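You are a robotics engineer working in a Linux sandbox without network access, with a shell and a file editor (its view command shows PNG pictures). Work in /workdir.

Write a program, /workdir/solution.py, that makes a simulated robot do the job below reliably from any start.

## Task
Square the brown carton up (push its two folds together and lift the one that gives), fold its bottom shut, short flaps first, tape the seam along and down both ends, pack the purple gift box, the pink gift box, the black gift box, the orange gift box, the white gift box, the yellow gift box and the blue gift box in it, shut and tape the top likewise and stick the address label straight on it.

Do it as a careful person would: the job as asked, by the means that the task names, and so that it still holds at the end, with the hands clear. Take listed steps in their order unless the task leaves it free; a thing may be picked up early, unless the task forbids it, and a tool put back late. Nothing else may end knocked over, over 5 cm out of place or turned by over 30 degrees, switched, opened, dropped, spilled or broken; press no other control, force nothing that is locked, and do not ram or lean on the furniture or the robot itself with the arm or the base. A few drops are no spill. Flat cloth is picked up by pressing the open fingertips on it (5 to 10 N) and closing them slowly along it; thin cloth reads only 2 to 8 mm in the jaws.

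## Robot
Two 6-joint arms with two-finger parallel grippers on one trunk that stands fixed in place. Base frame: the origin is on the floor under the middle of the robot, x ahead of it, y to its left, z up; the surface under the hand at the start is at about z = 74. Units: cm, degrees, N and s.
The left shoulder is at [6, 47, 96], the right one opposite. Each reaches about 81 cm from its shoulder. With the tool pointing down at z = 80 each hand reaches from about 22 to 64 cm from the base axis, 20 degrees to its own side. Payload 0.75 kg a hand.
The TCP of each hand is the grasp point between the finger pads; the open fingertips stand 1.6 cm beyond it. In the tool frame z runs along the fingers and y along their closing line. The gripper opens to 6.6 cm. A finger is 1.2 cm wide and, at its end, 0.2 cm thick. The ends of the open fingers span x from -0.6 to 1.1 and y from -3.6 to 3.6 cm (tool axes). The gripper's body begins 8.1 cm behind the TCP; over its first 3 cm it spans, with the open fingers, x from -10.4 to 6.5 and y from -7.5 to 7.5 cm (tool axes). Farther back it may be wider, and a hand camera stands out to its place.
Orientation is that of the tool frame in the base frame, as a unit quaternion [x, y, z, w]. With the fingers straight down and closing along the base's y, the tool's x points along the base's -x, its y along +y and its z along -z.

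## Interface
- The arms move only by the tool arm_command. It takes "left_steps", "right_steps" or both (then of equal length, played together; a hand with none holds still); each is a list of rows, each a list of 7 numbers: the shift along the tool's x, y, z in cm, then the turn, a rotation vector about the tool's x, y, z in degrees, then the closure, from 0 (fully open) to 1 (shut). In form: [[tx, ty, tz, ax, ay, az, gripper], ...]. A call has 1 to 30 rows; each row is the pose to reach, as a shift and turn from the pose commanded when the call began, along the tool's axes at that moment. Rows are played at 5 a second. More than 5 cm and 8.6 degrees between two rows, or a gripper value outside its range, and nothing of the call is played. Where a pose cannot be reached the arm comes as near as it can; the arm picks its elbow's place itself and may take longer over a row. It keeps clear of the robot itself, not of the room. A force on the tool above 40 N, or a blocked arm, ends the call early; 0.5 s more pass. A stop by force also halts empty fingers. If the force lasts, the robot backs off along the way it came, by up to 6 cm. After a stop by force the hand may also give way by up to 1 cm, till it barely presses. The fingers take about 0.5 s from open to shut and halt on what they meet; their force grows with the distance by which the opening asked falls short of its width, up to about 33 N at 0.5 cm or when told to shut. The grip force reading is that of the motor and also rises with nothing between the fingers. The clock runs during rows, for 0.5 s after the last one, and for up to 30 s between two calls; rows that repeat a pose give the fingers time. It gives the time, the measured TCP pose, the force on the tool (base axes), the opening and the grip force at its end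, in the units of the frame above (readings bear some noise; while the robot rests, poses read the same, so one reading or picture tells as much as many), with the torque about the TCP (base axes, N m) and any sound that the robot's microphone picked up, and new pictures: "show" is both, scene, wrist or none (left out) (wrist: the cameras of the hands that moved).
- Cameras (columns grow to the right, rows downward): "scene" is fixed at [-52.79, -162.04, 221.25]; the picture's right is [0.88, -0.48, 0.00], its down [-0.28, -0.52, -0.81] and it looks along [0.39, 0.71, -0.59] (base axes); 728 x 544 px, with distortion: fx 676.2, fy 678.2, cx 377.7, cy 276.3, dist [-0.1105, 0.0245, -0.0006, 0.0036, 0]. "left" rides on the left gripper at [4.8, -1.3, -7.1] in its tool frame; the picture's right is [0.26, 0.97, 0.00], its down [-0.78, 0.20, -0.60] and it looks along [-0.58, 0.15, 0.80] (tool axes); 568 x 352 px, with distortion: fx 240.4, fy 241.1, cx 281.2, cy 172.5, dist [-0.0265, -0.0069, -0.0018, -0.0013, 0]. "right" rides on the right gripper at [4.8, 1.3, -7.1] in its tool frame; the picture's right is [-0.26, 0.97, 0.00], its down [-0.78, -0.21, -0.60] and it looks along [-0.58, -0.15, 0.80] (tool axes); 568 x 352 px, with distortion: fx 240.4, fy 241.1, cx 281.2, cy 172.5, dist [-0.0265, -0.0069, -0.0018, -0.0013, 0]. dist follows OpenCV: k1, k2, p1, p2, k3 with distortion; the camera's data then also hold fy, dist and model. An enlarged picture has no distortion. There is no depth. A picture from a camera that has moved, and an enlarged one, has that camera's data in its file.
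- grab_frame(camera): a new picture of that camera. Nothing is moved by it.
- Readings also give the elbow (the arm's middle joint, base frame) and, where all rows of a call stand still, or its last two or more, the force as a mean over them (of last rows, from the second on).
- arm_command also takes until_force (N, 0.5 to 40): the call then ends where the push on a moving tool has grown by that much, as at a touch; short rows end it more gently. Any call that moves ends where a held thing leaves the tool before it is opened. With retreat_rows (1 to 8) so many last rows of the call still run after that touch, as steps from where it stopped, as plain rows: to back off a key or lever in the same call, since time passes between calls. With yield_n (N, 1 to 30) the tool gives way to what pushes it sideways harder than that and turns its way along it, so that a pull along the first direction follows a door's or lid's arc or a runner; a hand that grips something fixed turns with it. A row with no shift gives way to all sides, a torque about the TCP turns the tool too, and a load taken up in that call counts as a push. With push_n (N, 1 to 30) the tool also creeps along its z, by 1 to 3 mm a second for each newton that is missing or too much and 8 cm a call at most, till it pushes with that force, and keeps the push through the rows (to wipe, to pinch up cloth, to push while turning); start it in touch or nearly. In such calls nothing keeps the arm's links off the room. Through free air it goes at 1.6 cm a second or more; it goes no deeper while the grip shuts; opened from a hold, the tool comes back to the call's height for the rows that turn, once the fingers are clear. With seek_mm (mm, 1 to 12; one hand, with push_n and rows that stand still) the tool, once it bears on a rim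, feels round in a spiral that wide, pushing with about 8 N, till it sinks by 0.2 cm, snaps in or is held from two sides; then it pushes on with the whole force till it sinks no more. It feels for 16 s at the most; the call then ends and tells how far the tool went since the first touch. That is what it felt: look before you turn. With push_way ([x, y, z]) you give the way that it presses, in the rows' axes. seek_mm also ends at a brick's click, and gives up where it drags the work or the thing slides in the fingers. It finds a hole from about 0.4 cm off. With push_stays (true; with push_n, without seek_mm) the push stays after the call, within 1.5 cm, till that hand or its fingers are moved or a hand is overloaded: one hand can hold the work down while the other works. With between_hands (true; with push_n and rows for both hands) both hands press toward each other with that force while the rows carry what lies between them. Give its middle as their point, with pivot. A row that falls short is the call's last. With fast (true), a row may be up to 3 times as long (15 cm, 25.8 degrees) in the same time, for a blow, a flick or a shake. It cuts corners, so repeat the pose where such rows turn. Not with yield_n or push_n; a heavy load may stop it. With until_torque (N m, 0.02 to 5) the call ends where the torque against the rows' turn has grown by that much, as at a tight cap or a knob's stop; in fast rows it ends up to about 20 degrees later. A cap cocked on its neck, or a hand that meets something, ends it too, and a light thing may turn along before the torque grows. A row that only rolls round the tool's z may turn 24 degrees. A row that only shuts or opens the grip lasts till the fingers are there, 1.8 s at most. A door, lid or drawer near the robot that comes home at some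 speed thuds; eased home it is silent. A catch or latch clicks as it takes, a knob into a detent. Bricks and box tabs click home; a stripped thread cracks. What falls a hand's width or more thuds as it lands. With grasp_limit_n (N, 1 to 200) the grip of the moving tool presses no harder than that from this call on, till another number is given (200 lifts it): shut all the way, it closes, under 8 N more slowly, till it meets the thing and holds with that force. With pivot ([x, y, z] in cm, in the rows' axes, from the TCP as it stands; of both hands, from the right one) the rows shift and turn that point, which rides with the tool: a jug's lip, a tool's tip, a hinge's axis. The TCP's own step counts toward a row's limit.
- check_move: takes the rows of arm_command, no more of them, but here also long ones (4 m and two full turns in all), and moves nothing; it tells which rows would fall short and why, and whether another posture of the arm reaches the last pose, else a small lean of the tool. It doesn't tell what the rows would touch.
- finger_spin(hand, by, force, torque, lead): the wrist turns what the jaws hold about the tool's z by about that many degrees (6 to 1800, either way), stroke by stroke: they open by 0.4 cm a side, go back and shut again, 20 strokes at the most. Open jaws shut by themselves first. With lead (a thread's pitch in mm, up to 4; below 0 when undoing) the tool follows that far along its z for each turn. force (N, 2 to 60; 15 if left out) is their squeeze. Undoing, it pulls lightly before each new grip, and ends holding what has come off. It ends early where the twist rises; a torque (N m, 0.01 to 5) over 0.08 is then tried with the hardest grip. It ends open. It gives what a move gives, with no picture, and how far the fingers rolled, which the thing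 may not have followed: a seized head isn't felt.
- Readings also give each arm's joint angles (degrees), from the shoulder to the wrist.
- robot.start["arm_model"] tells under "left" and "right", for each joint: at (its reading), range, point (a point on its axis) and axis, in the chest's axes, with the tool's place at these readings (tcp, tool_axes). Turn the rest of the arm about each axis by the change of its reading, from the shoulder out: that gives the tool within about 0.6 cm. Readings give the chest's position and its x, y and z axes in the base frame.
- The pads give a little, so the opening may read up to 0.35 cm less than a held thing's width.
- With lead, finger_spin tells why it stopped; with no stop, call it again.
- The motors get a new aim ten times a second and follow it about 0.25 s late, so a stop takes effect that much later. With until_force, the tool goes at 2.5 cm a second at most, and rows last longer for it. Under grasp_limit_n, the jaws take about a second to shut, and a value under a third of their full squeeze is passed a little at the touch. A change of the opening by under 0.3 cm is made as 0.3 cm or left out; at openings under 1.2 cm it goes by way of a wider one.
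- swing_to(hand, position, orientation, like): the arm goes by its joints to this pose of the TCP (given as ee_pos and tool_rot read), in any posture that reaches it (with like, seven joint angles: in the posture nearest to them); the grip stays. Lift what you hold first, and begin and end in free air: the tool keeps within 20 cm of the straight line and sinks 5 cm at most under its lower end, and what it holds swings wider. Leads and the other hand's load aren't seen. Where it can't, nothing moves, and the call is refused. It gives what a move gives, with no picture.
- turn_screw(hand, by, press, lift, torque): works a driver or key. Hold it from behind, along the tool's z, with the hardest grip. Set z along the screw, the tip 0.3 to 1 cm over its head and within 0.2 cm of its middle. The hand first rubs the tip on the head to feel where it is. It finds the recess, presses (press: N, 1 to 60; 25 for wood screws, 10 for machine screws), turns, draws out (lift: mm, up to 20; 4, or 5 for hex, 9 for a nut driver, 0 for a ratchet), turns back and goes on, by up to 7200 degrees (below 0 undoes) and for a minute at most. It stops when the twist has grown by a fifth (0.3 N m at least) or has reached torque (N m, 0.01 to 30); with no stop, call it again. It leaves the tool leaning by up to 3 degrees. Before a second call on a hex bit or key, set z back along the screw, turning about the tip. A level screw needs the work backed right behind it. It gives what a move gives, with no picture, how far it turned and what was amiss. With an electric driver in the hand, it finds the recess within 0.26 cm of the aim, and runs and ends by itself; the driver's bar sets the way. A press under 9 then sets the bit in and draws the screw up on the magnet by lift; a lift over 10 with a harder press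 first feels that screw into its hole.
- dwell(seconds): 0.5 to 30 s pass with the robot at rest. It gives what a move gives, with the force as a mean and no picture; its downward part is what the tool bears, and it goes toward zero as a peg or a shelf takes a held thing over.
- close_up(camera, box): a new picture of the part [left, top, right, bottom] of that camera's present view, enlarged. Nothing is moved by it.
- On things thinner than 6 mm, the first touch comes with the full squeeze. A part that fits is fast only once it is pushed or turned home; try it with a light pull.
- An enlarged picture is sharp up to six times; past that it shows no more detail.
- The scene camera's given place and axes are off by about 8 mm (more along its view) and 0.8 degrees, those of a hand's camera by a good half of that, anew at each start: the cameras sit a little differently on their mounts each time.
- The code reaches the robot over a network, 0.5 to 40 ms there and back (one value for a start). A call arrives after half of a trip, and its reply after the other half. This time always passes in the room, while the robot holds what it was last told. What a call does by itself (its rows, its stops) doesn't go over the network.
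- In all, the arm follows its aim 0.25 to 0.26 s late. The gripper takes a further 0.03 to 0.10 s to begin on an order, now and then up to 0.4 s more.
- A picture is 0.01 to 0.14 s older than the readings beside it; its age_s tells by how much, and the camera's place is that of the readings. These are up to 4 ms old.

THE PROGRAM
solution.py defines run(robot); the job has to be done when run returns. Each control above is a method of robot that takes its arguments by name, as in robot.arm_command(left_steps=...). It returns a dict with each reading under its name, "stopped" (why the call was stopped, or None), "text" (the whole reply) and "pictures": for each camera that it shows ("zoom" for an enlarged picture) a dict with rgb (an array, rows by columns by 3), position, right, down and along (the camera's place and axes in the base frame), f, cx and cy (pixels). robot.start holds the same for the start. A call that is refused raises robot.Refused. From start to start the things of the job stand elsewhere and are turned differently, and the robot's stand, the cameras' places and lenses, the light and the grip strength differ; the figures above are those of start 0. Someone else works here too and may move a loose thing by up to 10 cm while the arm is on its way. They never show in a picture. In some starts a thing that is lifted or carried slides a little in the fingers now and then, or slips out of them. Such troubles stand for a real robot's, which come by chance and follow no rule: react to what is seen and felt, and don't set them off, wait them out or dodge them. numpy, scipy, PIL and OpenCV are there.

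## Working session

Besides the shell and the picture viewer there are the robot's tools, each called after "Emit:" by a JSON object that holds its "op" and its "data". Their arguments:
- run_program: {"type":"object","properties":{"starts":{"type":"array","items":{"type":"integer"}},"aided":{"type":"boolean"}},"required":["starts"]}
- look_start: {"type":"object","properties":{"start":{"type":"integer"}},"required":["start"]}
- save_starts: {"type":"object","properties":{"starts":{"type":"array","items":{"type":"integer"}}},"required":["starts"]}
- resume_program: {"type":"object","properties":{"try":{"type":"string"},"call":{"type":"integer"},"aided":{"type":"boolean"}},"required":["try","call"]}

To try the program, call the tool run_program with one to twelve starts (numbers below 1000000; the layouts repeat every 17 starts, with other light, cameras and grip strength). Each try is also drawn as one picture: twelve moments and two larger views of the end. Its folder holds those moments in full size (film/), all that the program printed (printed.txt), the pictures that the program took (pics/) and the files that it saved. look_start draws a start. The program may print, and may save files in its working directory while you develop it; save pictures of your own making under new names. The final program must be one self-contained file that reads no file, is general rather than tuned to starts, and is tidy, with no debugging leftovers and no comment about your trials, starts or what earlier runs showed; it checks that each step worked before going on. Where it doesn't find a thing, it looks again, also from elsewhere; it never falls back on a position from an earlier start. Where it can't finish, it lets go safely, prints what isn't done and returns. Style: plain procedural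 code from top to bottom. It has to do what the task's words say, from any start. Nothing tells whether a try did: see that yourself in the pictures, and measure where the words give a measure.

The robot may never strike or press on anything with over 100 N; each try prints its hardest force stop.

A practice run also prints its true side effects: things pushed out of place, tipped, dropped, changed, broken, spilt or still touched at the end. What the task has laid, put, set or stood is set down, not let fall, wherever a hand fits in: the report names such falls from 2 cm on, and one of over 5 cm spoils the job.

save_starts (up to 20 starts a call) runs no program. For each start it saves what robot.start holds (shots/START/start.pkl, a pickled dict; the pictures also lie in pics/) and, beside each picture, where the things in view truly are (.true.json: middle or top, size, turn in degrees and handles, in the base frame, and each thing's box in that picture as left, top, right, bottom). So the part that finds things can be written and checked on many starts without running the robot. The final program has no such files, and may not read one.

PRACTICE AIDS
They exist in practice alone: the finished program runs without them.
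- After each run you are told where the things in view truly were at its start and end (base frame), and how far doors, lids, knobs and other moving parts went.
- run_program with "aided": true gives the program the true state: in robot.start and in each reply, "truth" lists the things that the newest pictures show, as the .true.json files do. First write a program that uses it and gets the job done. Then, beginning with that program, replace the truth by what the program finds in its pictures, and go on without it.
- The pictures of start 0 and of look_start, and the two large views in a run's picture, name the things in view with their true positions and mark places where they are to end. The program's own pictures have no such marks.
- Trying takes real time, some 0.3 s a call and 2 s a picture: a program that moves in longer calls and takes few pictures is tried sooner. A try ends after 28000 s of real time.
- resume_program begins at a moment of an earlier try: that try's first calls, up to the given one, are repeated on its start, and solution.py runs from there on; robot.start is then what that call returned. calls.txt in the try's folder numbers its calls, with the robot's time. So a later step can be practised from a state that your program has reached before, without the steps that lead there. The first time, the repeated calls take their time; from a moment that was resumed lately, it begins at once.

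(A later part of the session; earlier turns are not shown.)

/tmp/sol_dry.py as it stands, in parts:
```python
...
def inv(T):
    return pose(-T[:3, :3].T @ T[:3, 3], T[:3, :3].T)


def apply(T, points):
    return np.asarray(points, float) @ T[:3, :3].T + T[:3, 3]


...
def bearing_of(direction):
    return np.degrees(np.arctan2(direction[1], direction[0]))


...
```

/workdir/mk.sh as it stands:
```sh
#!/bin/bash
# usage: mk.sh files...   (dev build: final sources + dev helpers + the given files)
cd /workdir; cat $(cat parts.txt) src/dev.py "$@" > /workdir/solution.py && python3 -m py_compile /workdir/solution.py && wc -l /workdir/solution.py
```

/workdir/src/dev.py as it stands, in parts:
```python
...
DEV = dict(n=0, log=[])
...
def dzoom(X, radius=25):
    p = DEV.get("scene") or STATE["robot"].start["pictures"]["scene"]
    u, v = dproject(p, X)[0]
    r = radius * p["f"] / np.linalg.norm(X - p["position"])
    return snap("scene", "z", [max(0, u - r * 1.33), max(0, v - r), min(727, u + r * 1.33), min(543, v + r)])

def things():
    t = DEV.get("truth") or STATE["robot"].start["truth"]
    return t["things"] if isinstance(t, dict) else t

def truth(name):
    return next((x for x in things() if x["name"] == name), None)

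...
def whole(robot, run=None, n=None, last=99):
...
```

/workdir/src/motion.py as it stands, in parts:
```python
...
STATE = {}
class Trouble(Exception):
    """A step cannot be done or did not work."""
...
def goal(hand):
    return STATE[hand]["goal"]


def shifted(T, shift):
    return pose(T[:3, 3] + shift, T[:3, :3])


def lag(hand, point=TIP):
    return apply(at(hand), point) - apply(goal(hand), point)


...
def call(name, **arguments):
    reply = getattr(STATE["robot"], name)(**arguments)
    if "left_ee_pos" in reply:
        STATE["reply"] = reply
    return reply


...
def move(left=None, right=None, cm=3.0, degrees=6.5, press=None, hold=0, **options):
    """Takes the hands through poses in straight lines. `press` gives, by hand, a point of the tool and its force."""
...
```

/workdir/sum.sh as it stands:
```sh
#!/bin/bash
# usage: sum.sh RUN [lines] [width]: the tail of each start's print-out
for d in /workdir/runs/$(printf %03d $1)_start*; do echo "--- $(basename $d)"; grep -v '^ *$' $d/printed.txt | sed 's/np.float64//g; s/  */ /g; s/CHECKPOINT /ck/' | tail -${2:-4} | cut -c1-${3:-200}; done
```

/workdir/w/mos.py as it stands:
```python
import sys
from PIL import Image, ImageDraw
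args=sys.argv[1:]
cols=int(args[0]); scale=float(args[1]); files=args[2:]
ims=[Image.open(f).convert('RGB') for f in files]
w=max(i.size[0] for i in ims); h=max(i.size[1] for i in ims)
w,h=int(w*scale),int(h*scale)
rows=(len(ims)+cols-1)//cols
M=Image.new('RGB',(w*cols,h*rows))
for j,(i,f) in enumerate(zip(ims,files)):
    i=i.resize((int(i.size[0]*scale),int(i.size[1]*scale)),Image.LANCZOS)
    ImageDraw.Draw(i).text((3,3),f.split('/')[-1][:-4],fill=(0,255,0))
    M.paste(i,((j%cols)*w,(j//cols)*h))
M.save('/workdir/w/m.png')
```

```bash
cd /workdir; sed -n 102,135p runs/113_start104/calls.txt | tr '\n' ';'; cd runs/113_start104; python3 /workdir/w/mos.py 3 0.6 $(ls z*.png | awk 'substr($0,2,3)+0>=95' | head -6)
```

```text
102 153.7 s grab_frame;103 155.7 s arm_command;104 157.0 s arm_command;105 159.3 s swing_to;106 160.3 s swing_to;107 161.8 s swing_to;108 162.8 s arm_command;109 165.2 s arm_command;110 165.9 s swing_to;111 166.6 s swing_to;112 170.3 s arm_command;113 171.4 s arm_command;114 173.3 s arm_command;115 174.0 s arm_command;116 176.1 s arm_command;117 179.6 s arm_command;118 180.7 s arm_command;119 181.6 s arm_command;120 182.5 s arm_command;121 183.7 s arm_command;122 184.4 s swing_to;123 185.2 s swing_to;124 186.1 s arm_command;125 201.6 s dwell;126 205.1 s arm_command;127 206.8 s arm_command;128 208.7 s swing_to;129 208.7 s grab_frame;130 210.2 s swing_to;131 210.2 s grab_frame;132 210.4 s close_up;133 216.8 s swing_to;134 216.8 s grab_frame;135 217.9 s swing_to;
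```

View /workdir/w/m.png

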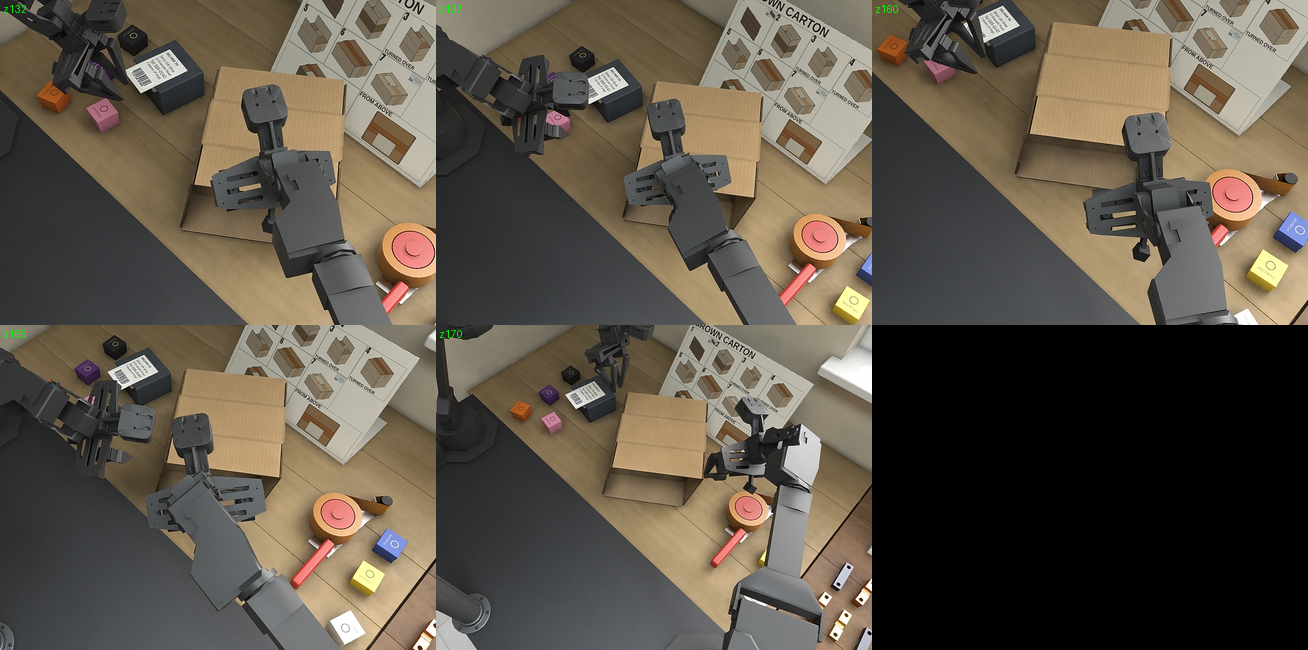

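```bash
cd /workdir; cat > w/e68.py <<'E'

def tell(tag, F):
    dzoom(apply(F, (0, 0, 8)), 24)
    c = truth("brown carton"); walls = [x for x in things() if x["name"].endswith("wall")]
    w = [(x["name"].split()[2], round(x["now"]), apply(inv(F), x["centre"]).round(1)) for x in walls if "now" in x][:2]
    print(tag, DEV["n"], "C", c and (apply(inv(F), c["centre"]).round(1), round(c["yaw"] - bearing_of(F[:3, 0])), c.get("tilt")), w, "lagR", (lag("right") @ F[:3, :3]).round(1), "lagL", (lag("left") @ F[:3, :3]).round(1), "F", np.round(STATE["reply"]["right_wrist_force"]))

def press_over(F, way):
    tell("start", F)
    move(right=way[:7]); tell("mid", F)
    move(right=way[7:]); tell("arc", F)
    for _ in range(5):
        if lag("right")[2] < 0.7:
            move(right=shifted(goal("right"), F[:3, :3] @ (-0.3, 0, -1.0)), cm=0.7); tell("press", F)
    call("dwell", seconds=15); tell("dwelt", F)
    move(right=[shifted(way[-1], F[:3, :3] @ shift) for shift in ((0, 0, 0), (4, 0, 2), (9, 0, 6), (12, 0, 10))], cm=1.5); tell("off", F)
    raise Trouble("end")

def trial(robot):
    whole(robot, last=2)
E
./mk.sh w/e68.py
```

```text
2641 /workdir/solution.py
```

Emit:
{"op": "run_program", "data": {"starts": [16,104], "aided": true}}

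```text
start 16: the program ran to its end; ended at 170 s after 103 calls; force stops 0; side effects: none; picture: runs/118_start16/film.png
truly, at the start (base frame, cm): brown carton middle [41.7, 14.0, 74.2], turned -99.0 degrees; purple gift box middle [33.8, 35.4, 75.9], turned 133.0 degrees; brown carton inside top [37.3, 14.7, 82.8], turned -99.0 degrees; pink gift box middle [23.8, 7.2, 75.9], turned -96.0 degrees; black gift box middle [44.5, 51.4, 75.9], turned -22.0 degrees; orange gift box middle [29.4, 48.3, 75.9], turned -25.0 degrees; white gift box middle [72.1, -32.1, 75.9], turned 28.0 degrees; yellow gift box middle [51.0, -40.5, 75.9], turned 69.0 degrees; blue gift box middle [61.6, -37.9, 75.9], turned 155.0 degrees; address label middle [62.4, 30.8, 81.5], turned -97.0 degrees; brown carton left bottom flap middle [33.4, 18.9, 74.9], turned to 0.0 degrees (shut 90.0, open 0.0); brown carton left wall middle [42.3, 17.5, 74.9], turned to 2.0 degrees (shut 90.0, open 0.0); brown carton front bottom flap middle [32.5, 15.5, 74.2], turned to 0.0 degrees (shut 90.0, open 0.0); brown carton back bottom flap middle [29.7, -1.2, 75.2], turned to 0.0 degrees (shut 90.0, open 0.0); brown carton right bottom flap middle [29.5, -4.8, 74.5], turned to -0.0 degrees (shut 90.0, open 0.0); brown carton back wall middle [39.0, -2.8, 75.2], turned to 178.0 degrees (shut 90.0, open 0.0)
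truly, at the end (base frame, cm): brown carton middle [38.5, 5.6, 74.2], turned -109.0 degrees; purple gift box middle [33.8, 35.4, 75.9], turned 133.0 degrees; pink gift box middle [51.2, 42.3, 75.9], turned 85.0 degrees; black gift box middle [44.5, 51.4, 75.9], turned -22.0 degrees; orange gift box middle [29.4, 48.3, 75.9], turned -25.0 degrees; white gift box middle [72.1, -32.1, 75.9], turned 28.0 degrees; yellow gift box middle [51.0, -40.5, 75.9], turned 69.0 degrees; blue gift box middle [61.6, -37.9, 75.9], turned 155.0 degrees; address label middle [62.4, 30.8, 81.5], turned -97.0 degrees; red tape gun middle [37.6, -24.3, 76.9], turned -1.0 degrees; brown carton right top flap middle [43.2, -8.4, 82.8], turned to -0.0 degrees (shut 90.0, open 0.0); brown carton right wall middle [34.7, -5.4, 82.9], turned to 93.2 degrees (shut 90.0, open 0.0); brown carton left bottom flap middle [34.2, 20.5, 82.8], turned to 0.4 degrees (shut 90.0, open 0.0); brown carton left wall middle [42.7, 17.6, 82.8], turned to 93.2 degrees (shut 90.0, open 0.0); brown carton right bottom flap middle [26.2, -2.5, 82.8], turned to -0.0 degrees (shut 90.0, open 0.0); brown carton back top flap middle [47.7, 3.4, 91.5], turned to 0.0 degrees (shut 90.0, open 0.0)
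truly, parts that move: brown carton left bottom flap turns from 90 (shut) to 0 (open) degrees: 0 at the start, 0 to 0.4 on the way, 0.4 at the end; brown carton left wall turns from 90 (shut) to 0 (open) degrees: 2 at the start, 2 to 135 on the way, 93.2 at the end; brown carton front bottom flap turns from 90 (shut) to 0 (open) degrees: 0 at the start, 0 to 0 on the way, 0 at the end; brown carton back bottom flap turns from 90 (shut) to 0 (open) degrees: 0 at the start, 0 to 0 on the way, 0 at the end; brown carton right bottom flap turns from 90 (shut) to 0 (open) degrees: -0 at the start, -0 to -0 on the way, -0 at the end; brown carton back wall turns from 90 (shut) to 0 (open) degrees: 178 at the start, 45 to 178 on the way, 86.8 at the end; brown carton left top flap turns from 90 (shut) to 0 (open) degrees: 0 at the start, 0 to 0 on the way, -0 at the end; brown carton front top flap turns from 90 (shut) to 0 (open) degrees: 0 at the start, 0 to 0 on the way, 0 at the end

start 104: the program ran to its end; ended at 178 s after 123 calls; force stops 0; side effects: none; picture: runs/118_start104/film.png
truly, at the start (base frame, cm): brown carton middle [35.0, 10.5, 74.2], turned -87.0 degrees; purple gift box middle [31.8, 29.1, 75.9], turned -179.0 degrees; brown carton inside top [30.6, 10.3, 82.8], turned -87.0 degrees; pink gift box middle [31.4, 37.2, 75.9], turned -99.0 degrees; black gift box middle [55.4, 19.5, 75.9], turned -118.0 degrees; orange gift box middle [27.0, 49.0, 75.9], turned -161.0 degrees; white gift box middle [31.1, -44.7, 75.9], turned 70.0 degrees; yellow gift box middle [57.7, -18.4, 75.9], turned -91.0 degrees; blue gift box middle [53.0, -41.2, 75.9], turned -175.0 degrees; address label middle [44.8, 34.6, 81.5],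 turned -102.0 degrees; brown carton back wall middle [35.8, -6.5, 75.2], turned to 178.0 degrees (shut 90.0, open 0.0); label feeder middle [47.4, 34.0, 77.7], turned -102.0 degrees; brown carton back bottom flap middle [26.5, -6.9, 75.2], turned to 0.0 degrees (shut 90.0, open 0.0); brown carton back top flap middle [45.2, -6.0, 75.2], turned to 0.0 degrees (shut 90.0, open 0.0); brown carton left wall middle [34.9, 14.0, 74.9], turned to 2.0 degrees (shut 90.0, open 0.0); brown carton left top flap middle [43.9, 14.4, 74.9], turned to 0.0 degrees (shut 90.0, open 0.0)
truly, at the end (base frame, cm): brown carton middle [34.3, 4.7, 74.2], turned -92.0 degrees; purple gift box middle [41.1, 50.1, 75.9], turned -176.0 degrees; pink gift box middle [31.4, 37.2, 75.9], turned -99.0 degrees; black gift box middle [55.4, 19.5, 75.9], turned -118.0 degrees; orange gift box middle [27.0, 49.0, 75.9], turned -161.0 degrees; white gift box middle [31.1, -44.7, 75.9], turned 70.0 degrees; yellow gift box middle [42.9, -41.5, 75.9], turned -83.0 degrees; blue gift box middle [53.0, -41.2, 75.9], turned -175.0 degrees; address label middle [44.8, 34.6, 81.5], turned -102.0 degrees; brown carton left wall middle [34.6, 17.4, 82.8], turned to 93.3 degrees (shut 90.0, open 0.0); brown carton left top flap middle [43.6, 17.2, 82.8], turned to -0.0 degrees (shut 90.0, open 0.0); brown carton back wall middle [34.3, 5.7, 91.5], turned to 86.7 degrees (shut 90.0, open 0.0); brown carton left bottom flap middle [25.6, 17.7, 82.8], turned to 0.0 degrees (shut 90.0, open 0.0); brown carton back top flap middle [43.7, 5.5, 91.5], turned to 0.1 degrees (shut 90.0, open 0.0); brown carton back bottom flap middle [24.9, 6.0, 91.5], turned to 0.0 degrees (shut 90.0, open 0.0); brown carton right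 wall middle [34.0, -6.9, 82.9], turned to 93.3 degrees (shut 90.0, open 0.0)
truly, parts that move: brown carton back wall turns from 90 (shut) to 0 (open) degrees: 178 at the start, 45 to 178 on the way, 86.7 at the end; brown carton back bottom flap turns from 90 (shut) to 0 (open) degrees: 0 at the start, 0 to 0 on the way, 0 at the end; brown carton back top flap turns from 90 (shut) to 0 (open) degrees: 0 at the start, 0 to 0.1 on the way, 0.1 at the end; brown carton left wall turns from 90 (shut) to 0 (open) degrees: 2 at the start, 2 to 135 on the way, 93.3 at the end; brown carton left top flap turns from 90 (shut) to 0 (open) degrees: 0 at the start, 0 to 0 on the way, -0 at the end; brown carton front bottom flap turns from 90 (shut) to 0 (open) degrees: 0 at the start, 0 to 0 on the way, 0 at the end; brown carton front top flap turns from 90 (shut) to 0 (open) degrees: 0 at the start, 0 to 0 on the way, 0 at the end; brown carton left bottom flap turns from 90 (shut) to 0 (open) degrees: 0 at the start, 0 to 0 on the way, 0 at the end
```

```bash
cd /workdir; ./sum.sh 118 14 230 | sed 's/array//g' | grep -v "^stopped\|^ck\|TROUBLE"; python3 w/mos.py 4 0.55 $(ls runs/118_start16/z*.png | tail -8) $(ls runs/118_start104/z*.png | tail -8)
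```

```text
--- 118_start104
== 0 lay_ready t=118 ck83
start 100 C (([-1.8, -0.8, 0.3]), 1, 0) [('right', 35, ([17.3, -0.5, 5.1])), ('left', 35, ([-6.9, -0.9, 5.6]))] lagR [1.6 0.8 0. ] lagL [-0.7 0.5 -0.1] F [ -2. -18. 6.]
mid 102 C (([-1.7, -0.7, 0.3]), 1, 1) [('left', 70, ([-10.8, -1. , 8.7])), ('back', 110, ([ 4.3, -0.7, 16.6]))] lagR [0.6 0.8 1.2] lagL [-0.6 0.5 -0. ] F [ -0. -10. 10.]
arc 104 C (([ 6.9, -1.5, 3.7]), -1, 1) [('left', 135, ([-11.2, -1.1, 10. ])), ('back', 45, ([-5. , -1.4, 16.3]))] lagR [ 0.6 0.4 -0.1] lagL [-0.4 0.3 -0. ] F [ -5. -15. 1.]
press 106 C (([ 6.3, -1.2, 2.9]), 0, 3) [('left', 135, ([-11.5, -1. , 9.9])), ('back', 45, ([-5.1, -1.1, 15.9]))] lagR [0.8 0.9 0.1] lagL [-0.6 0.4 -0.1] F [ 1. -12. 4.]
press 108 C (([ 5.5, -0.9, 1.7]), 0, 7) [('left', 135, ([-11.8, -0.9, 9.8])), ('back', 45, ([-5. , -0.9, 15.3]))] lagR [ 1.1 1.1 -0.2] lagL [-0.7 0.5 -0.1] F [ 0. -16. 4.]
press 110 C (([ 5.3, -0.8, 1.6]), 0, 7) [('left', 135, ([-12. , -0.8, 9.7])), ('back', 45, ([-5.2, -0.8, 15.2]))] lagR [1.2 1.3 0.6] lagL [-0.8 0.6 -0.1] F [ -6. -29. 13.]
press 112 C (([ 5.1, -0.7, 1.5]), 1, 6) [('left', 135, ([-12.2, -0.7, 9.6])), ('back', 45, ([-5.5, -0.7, 15.2]))] lagR [1.3 1.4 1.6] lagL [-0.9 0.7 -0. ] F [ -7. -31. 19.]
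dwelt 114 C (([ 5. , -0.5, 1.5]), 1, 7) [('left', 135, ([-12.4, -0.7, 9.6])), ('back', 45, ([-5.6, -0.6, 15.2]))] lagR [1.2 1.6 1.6] lagL [-0.9 0.7 -0. ] F [ -6. -30. 20.]
off 116 C (([ 5.6, -1.9, 0.2]), -4, 0) [('left', 93, ([-7.1, -1.1, 8.8])), ('back', 87, ([ 4.6, -1.9, 17.5]))] lagR [-0.1 -0.1 -0.2] lagL [-0.1 0.1 0. ] F [ 1. 1. -3.]
--- 118_start16
 vs truth: pur 0.7 -0.1 -0; pin 0.5 -0.2 -0; bla 0.8 -0.2 -1; ora 0.7 -0.1 -0; whi 0.2 -0.6 -0; yel 0.1 -0.3 0; blu 0.1 -0.5 -0
== 0 lay_ready t=112 ck66
start 82 C (([-1.9, 0.5, 0.3]), -1, 1) [('right', 41, ([16.8, -0. , 5.7])), ('back', 139, ([11.1, 0.1, 11.7]))] lagR [0.5 0.2 0. ] lagL [-1. 0.5 0. ] F [-2. -8. 1.]
mid 84 C (([-1.1, 0.1, 1.1]), -2, 3) [('right', 66, ([14.2, -0.3, 9.8])), ('left', 66, ([-10.1, 0.6, 8.7]))] lagR [ 0.4 0.2 -0.3] lagL [-0.5 0.3 0.1] F [-5. -9. 0.]
arc 86 C (([ 5.8, -1.6, 0.2]), -9, 0) [('back', 65, ([-1.3, -0.4, 15.9])), ('left', 115, ([-9.8, 1. , 8. ]))] lagR [ 0.1 -0. 0.1] lagL [-0.2 0.3 0.1] F [-5. -8. 1.]
press 88 C (([ 6.4, -1.7, 0.3]), -9, 1) [('back', 60, ([-1.7, -0.3, 15.6])), ('left', 120, ([-9.7, 1. , 8. ]))] lagR [-0.1 -0. 0.5] lagL [-0.1 0.2 0.1] F [-3. -7. 4.]
press 90 C (([ 7.8, -1.9, 0.7]), -9, 3) [('back', 52, ([-2. , -0.4, 14.9])), ('left', 128, ([-9. , 0.9, 8.3]))] lagR [-0.1 0. 0.6] lagL [-0.1 0.2 0.1] F [-4. -7. 4.]
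press 92 C (([ 8.6, -2.1, 1.1]), -9, 4) [('back', 45, ([-2.3, -0.3, 14.3])), ('left', 135, ([-8.8, 0.8, 8.4]))] lagR [-0.2 0.1 0.8] lagL [-0.1 0.2 0.1] F [-6. -9. 6.]
dwelt 94 C (([ 8.6, -2.2, 1. ]), -9, 4) [('back', 45, ([-2.3, -0.3, 14.2])), ('left', 135, ([-8.8, 0.8, 8.4]))] lagR [-0.3 0.1 0.7] lagL [-0.2 0.2 0.1] F [-2. -6. 7.]
off 96 C (([ 8.7, -2.3, 0.2]), -9, 0) [('left', 93, ([-3.9, -0.2, 8.8])), ('back', 87, ([ 7.7, -2. , 17.5]))] lagR [-0.2 -0. -0.1] lagL [-0.1 0.1 0.1] F [5. 6. 0.]
```

View /workdir/w/m.png

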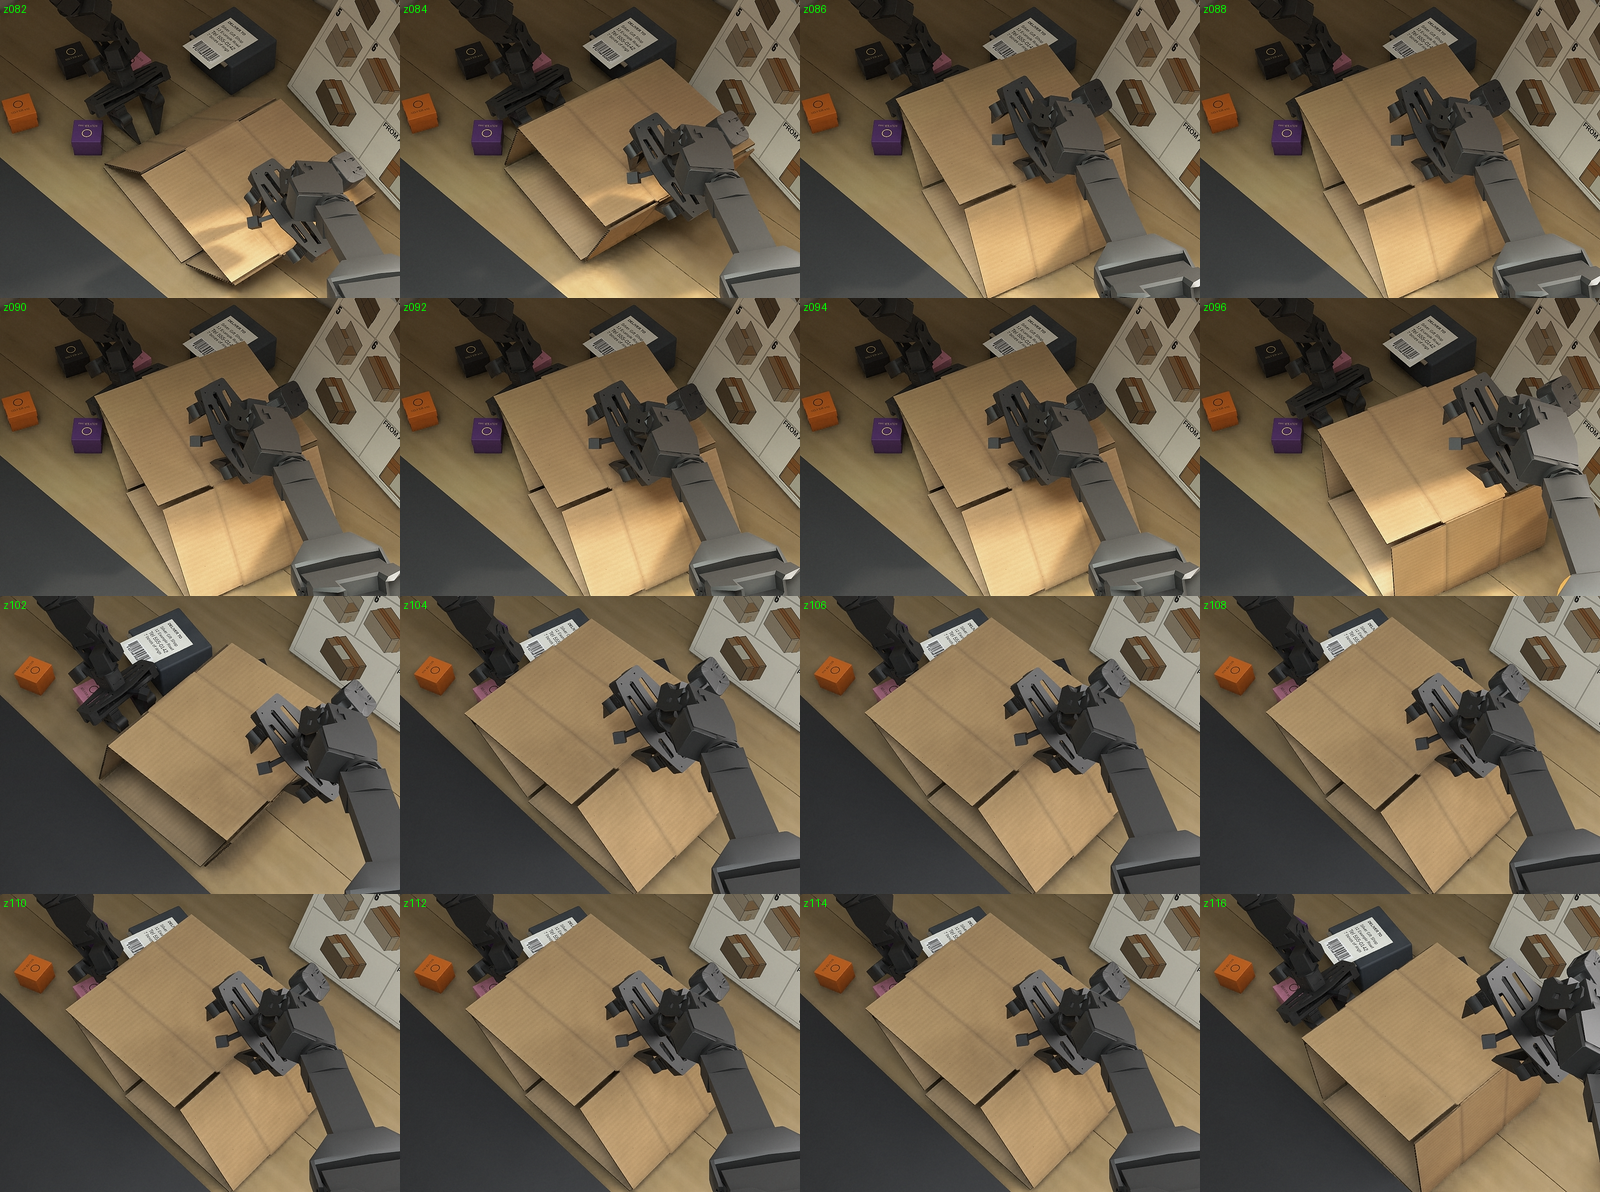

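```bash
cd /workdir; wc -l src/*.py; cat parts.txt; cat mk.sh; ls runs | tail -20
```

```text
   124 src/base.py
   112 src/carton.py
   146 src/dev.py
   124 src/flaps.py
   233 src/gifts.py
   123 src/label.py
    44 src/main.py
   208 src/motion.py
   126 src/motion0.py
   216 src/motion1.py
    91 src/pack.py
   214 src/room.py
   257 src/setup.py
    54 src/shapes.py
   362 src/survey.py
   281 src/tape.py
   248 src/vision.py
  2963 total
src/base.py src/motion.py src/room.py src/vision.py src/shapes.py src/survey.py src/gifts.py src/carton.py src/setup.py src/flaps.py src/tape.py src/pack.py src/label.py src/main.py
#!/bin/bash
# usage: mk.sh files...   (dev build: final sources + dev helpers + the given files)
cd /workdir; cat $(cat parts.txt) src/dev.py "$@" > /workdir/solution.py && python3 -m py_compile /workdir/solution.py && wc -l /workdir/solution.py
110_start11
111_start11
112_start11
113_start100
113_start101
113_start102
113_start103
113_start104
113_start111
113_start113
113_start114
114_start101
115_start113
116_start101
117_start1
117_start16
117_start3
117_start7
118_start104
118_start16
```

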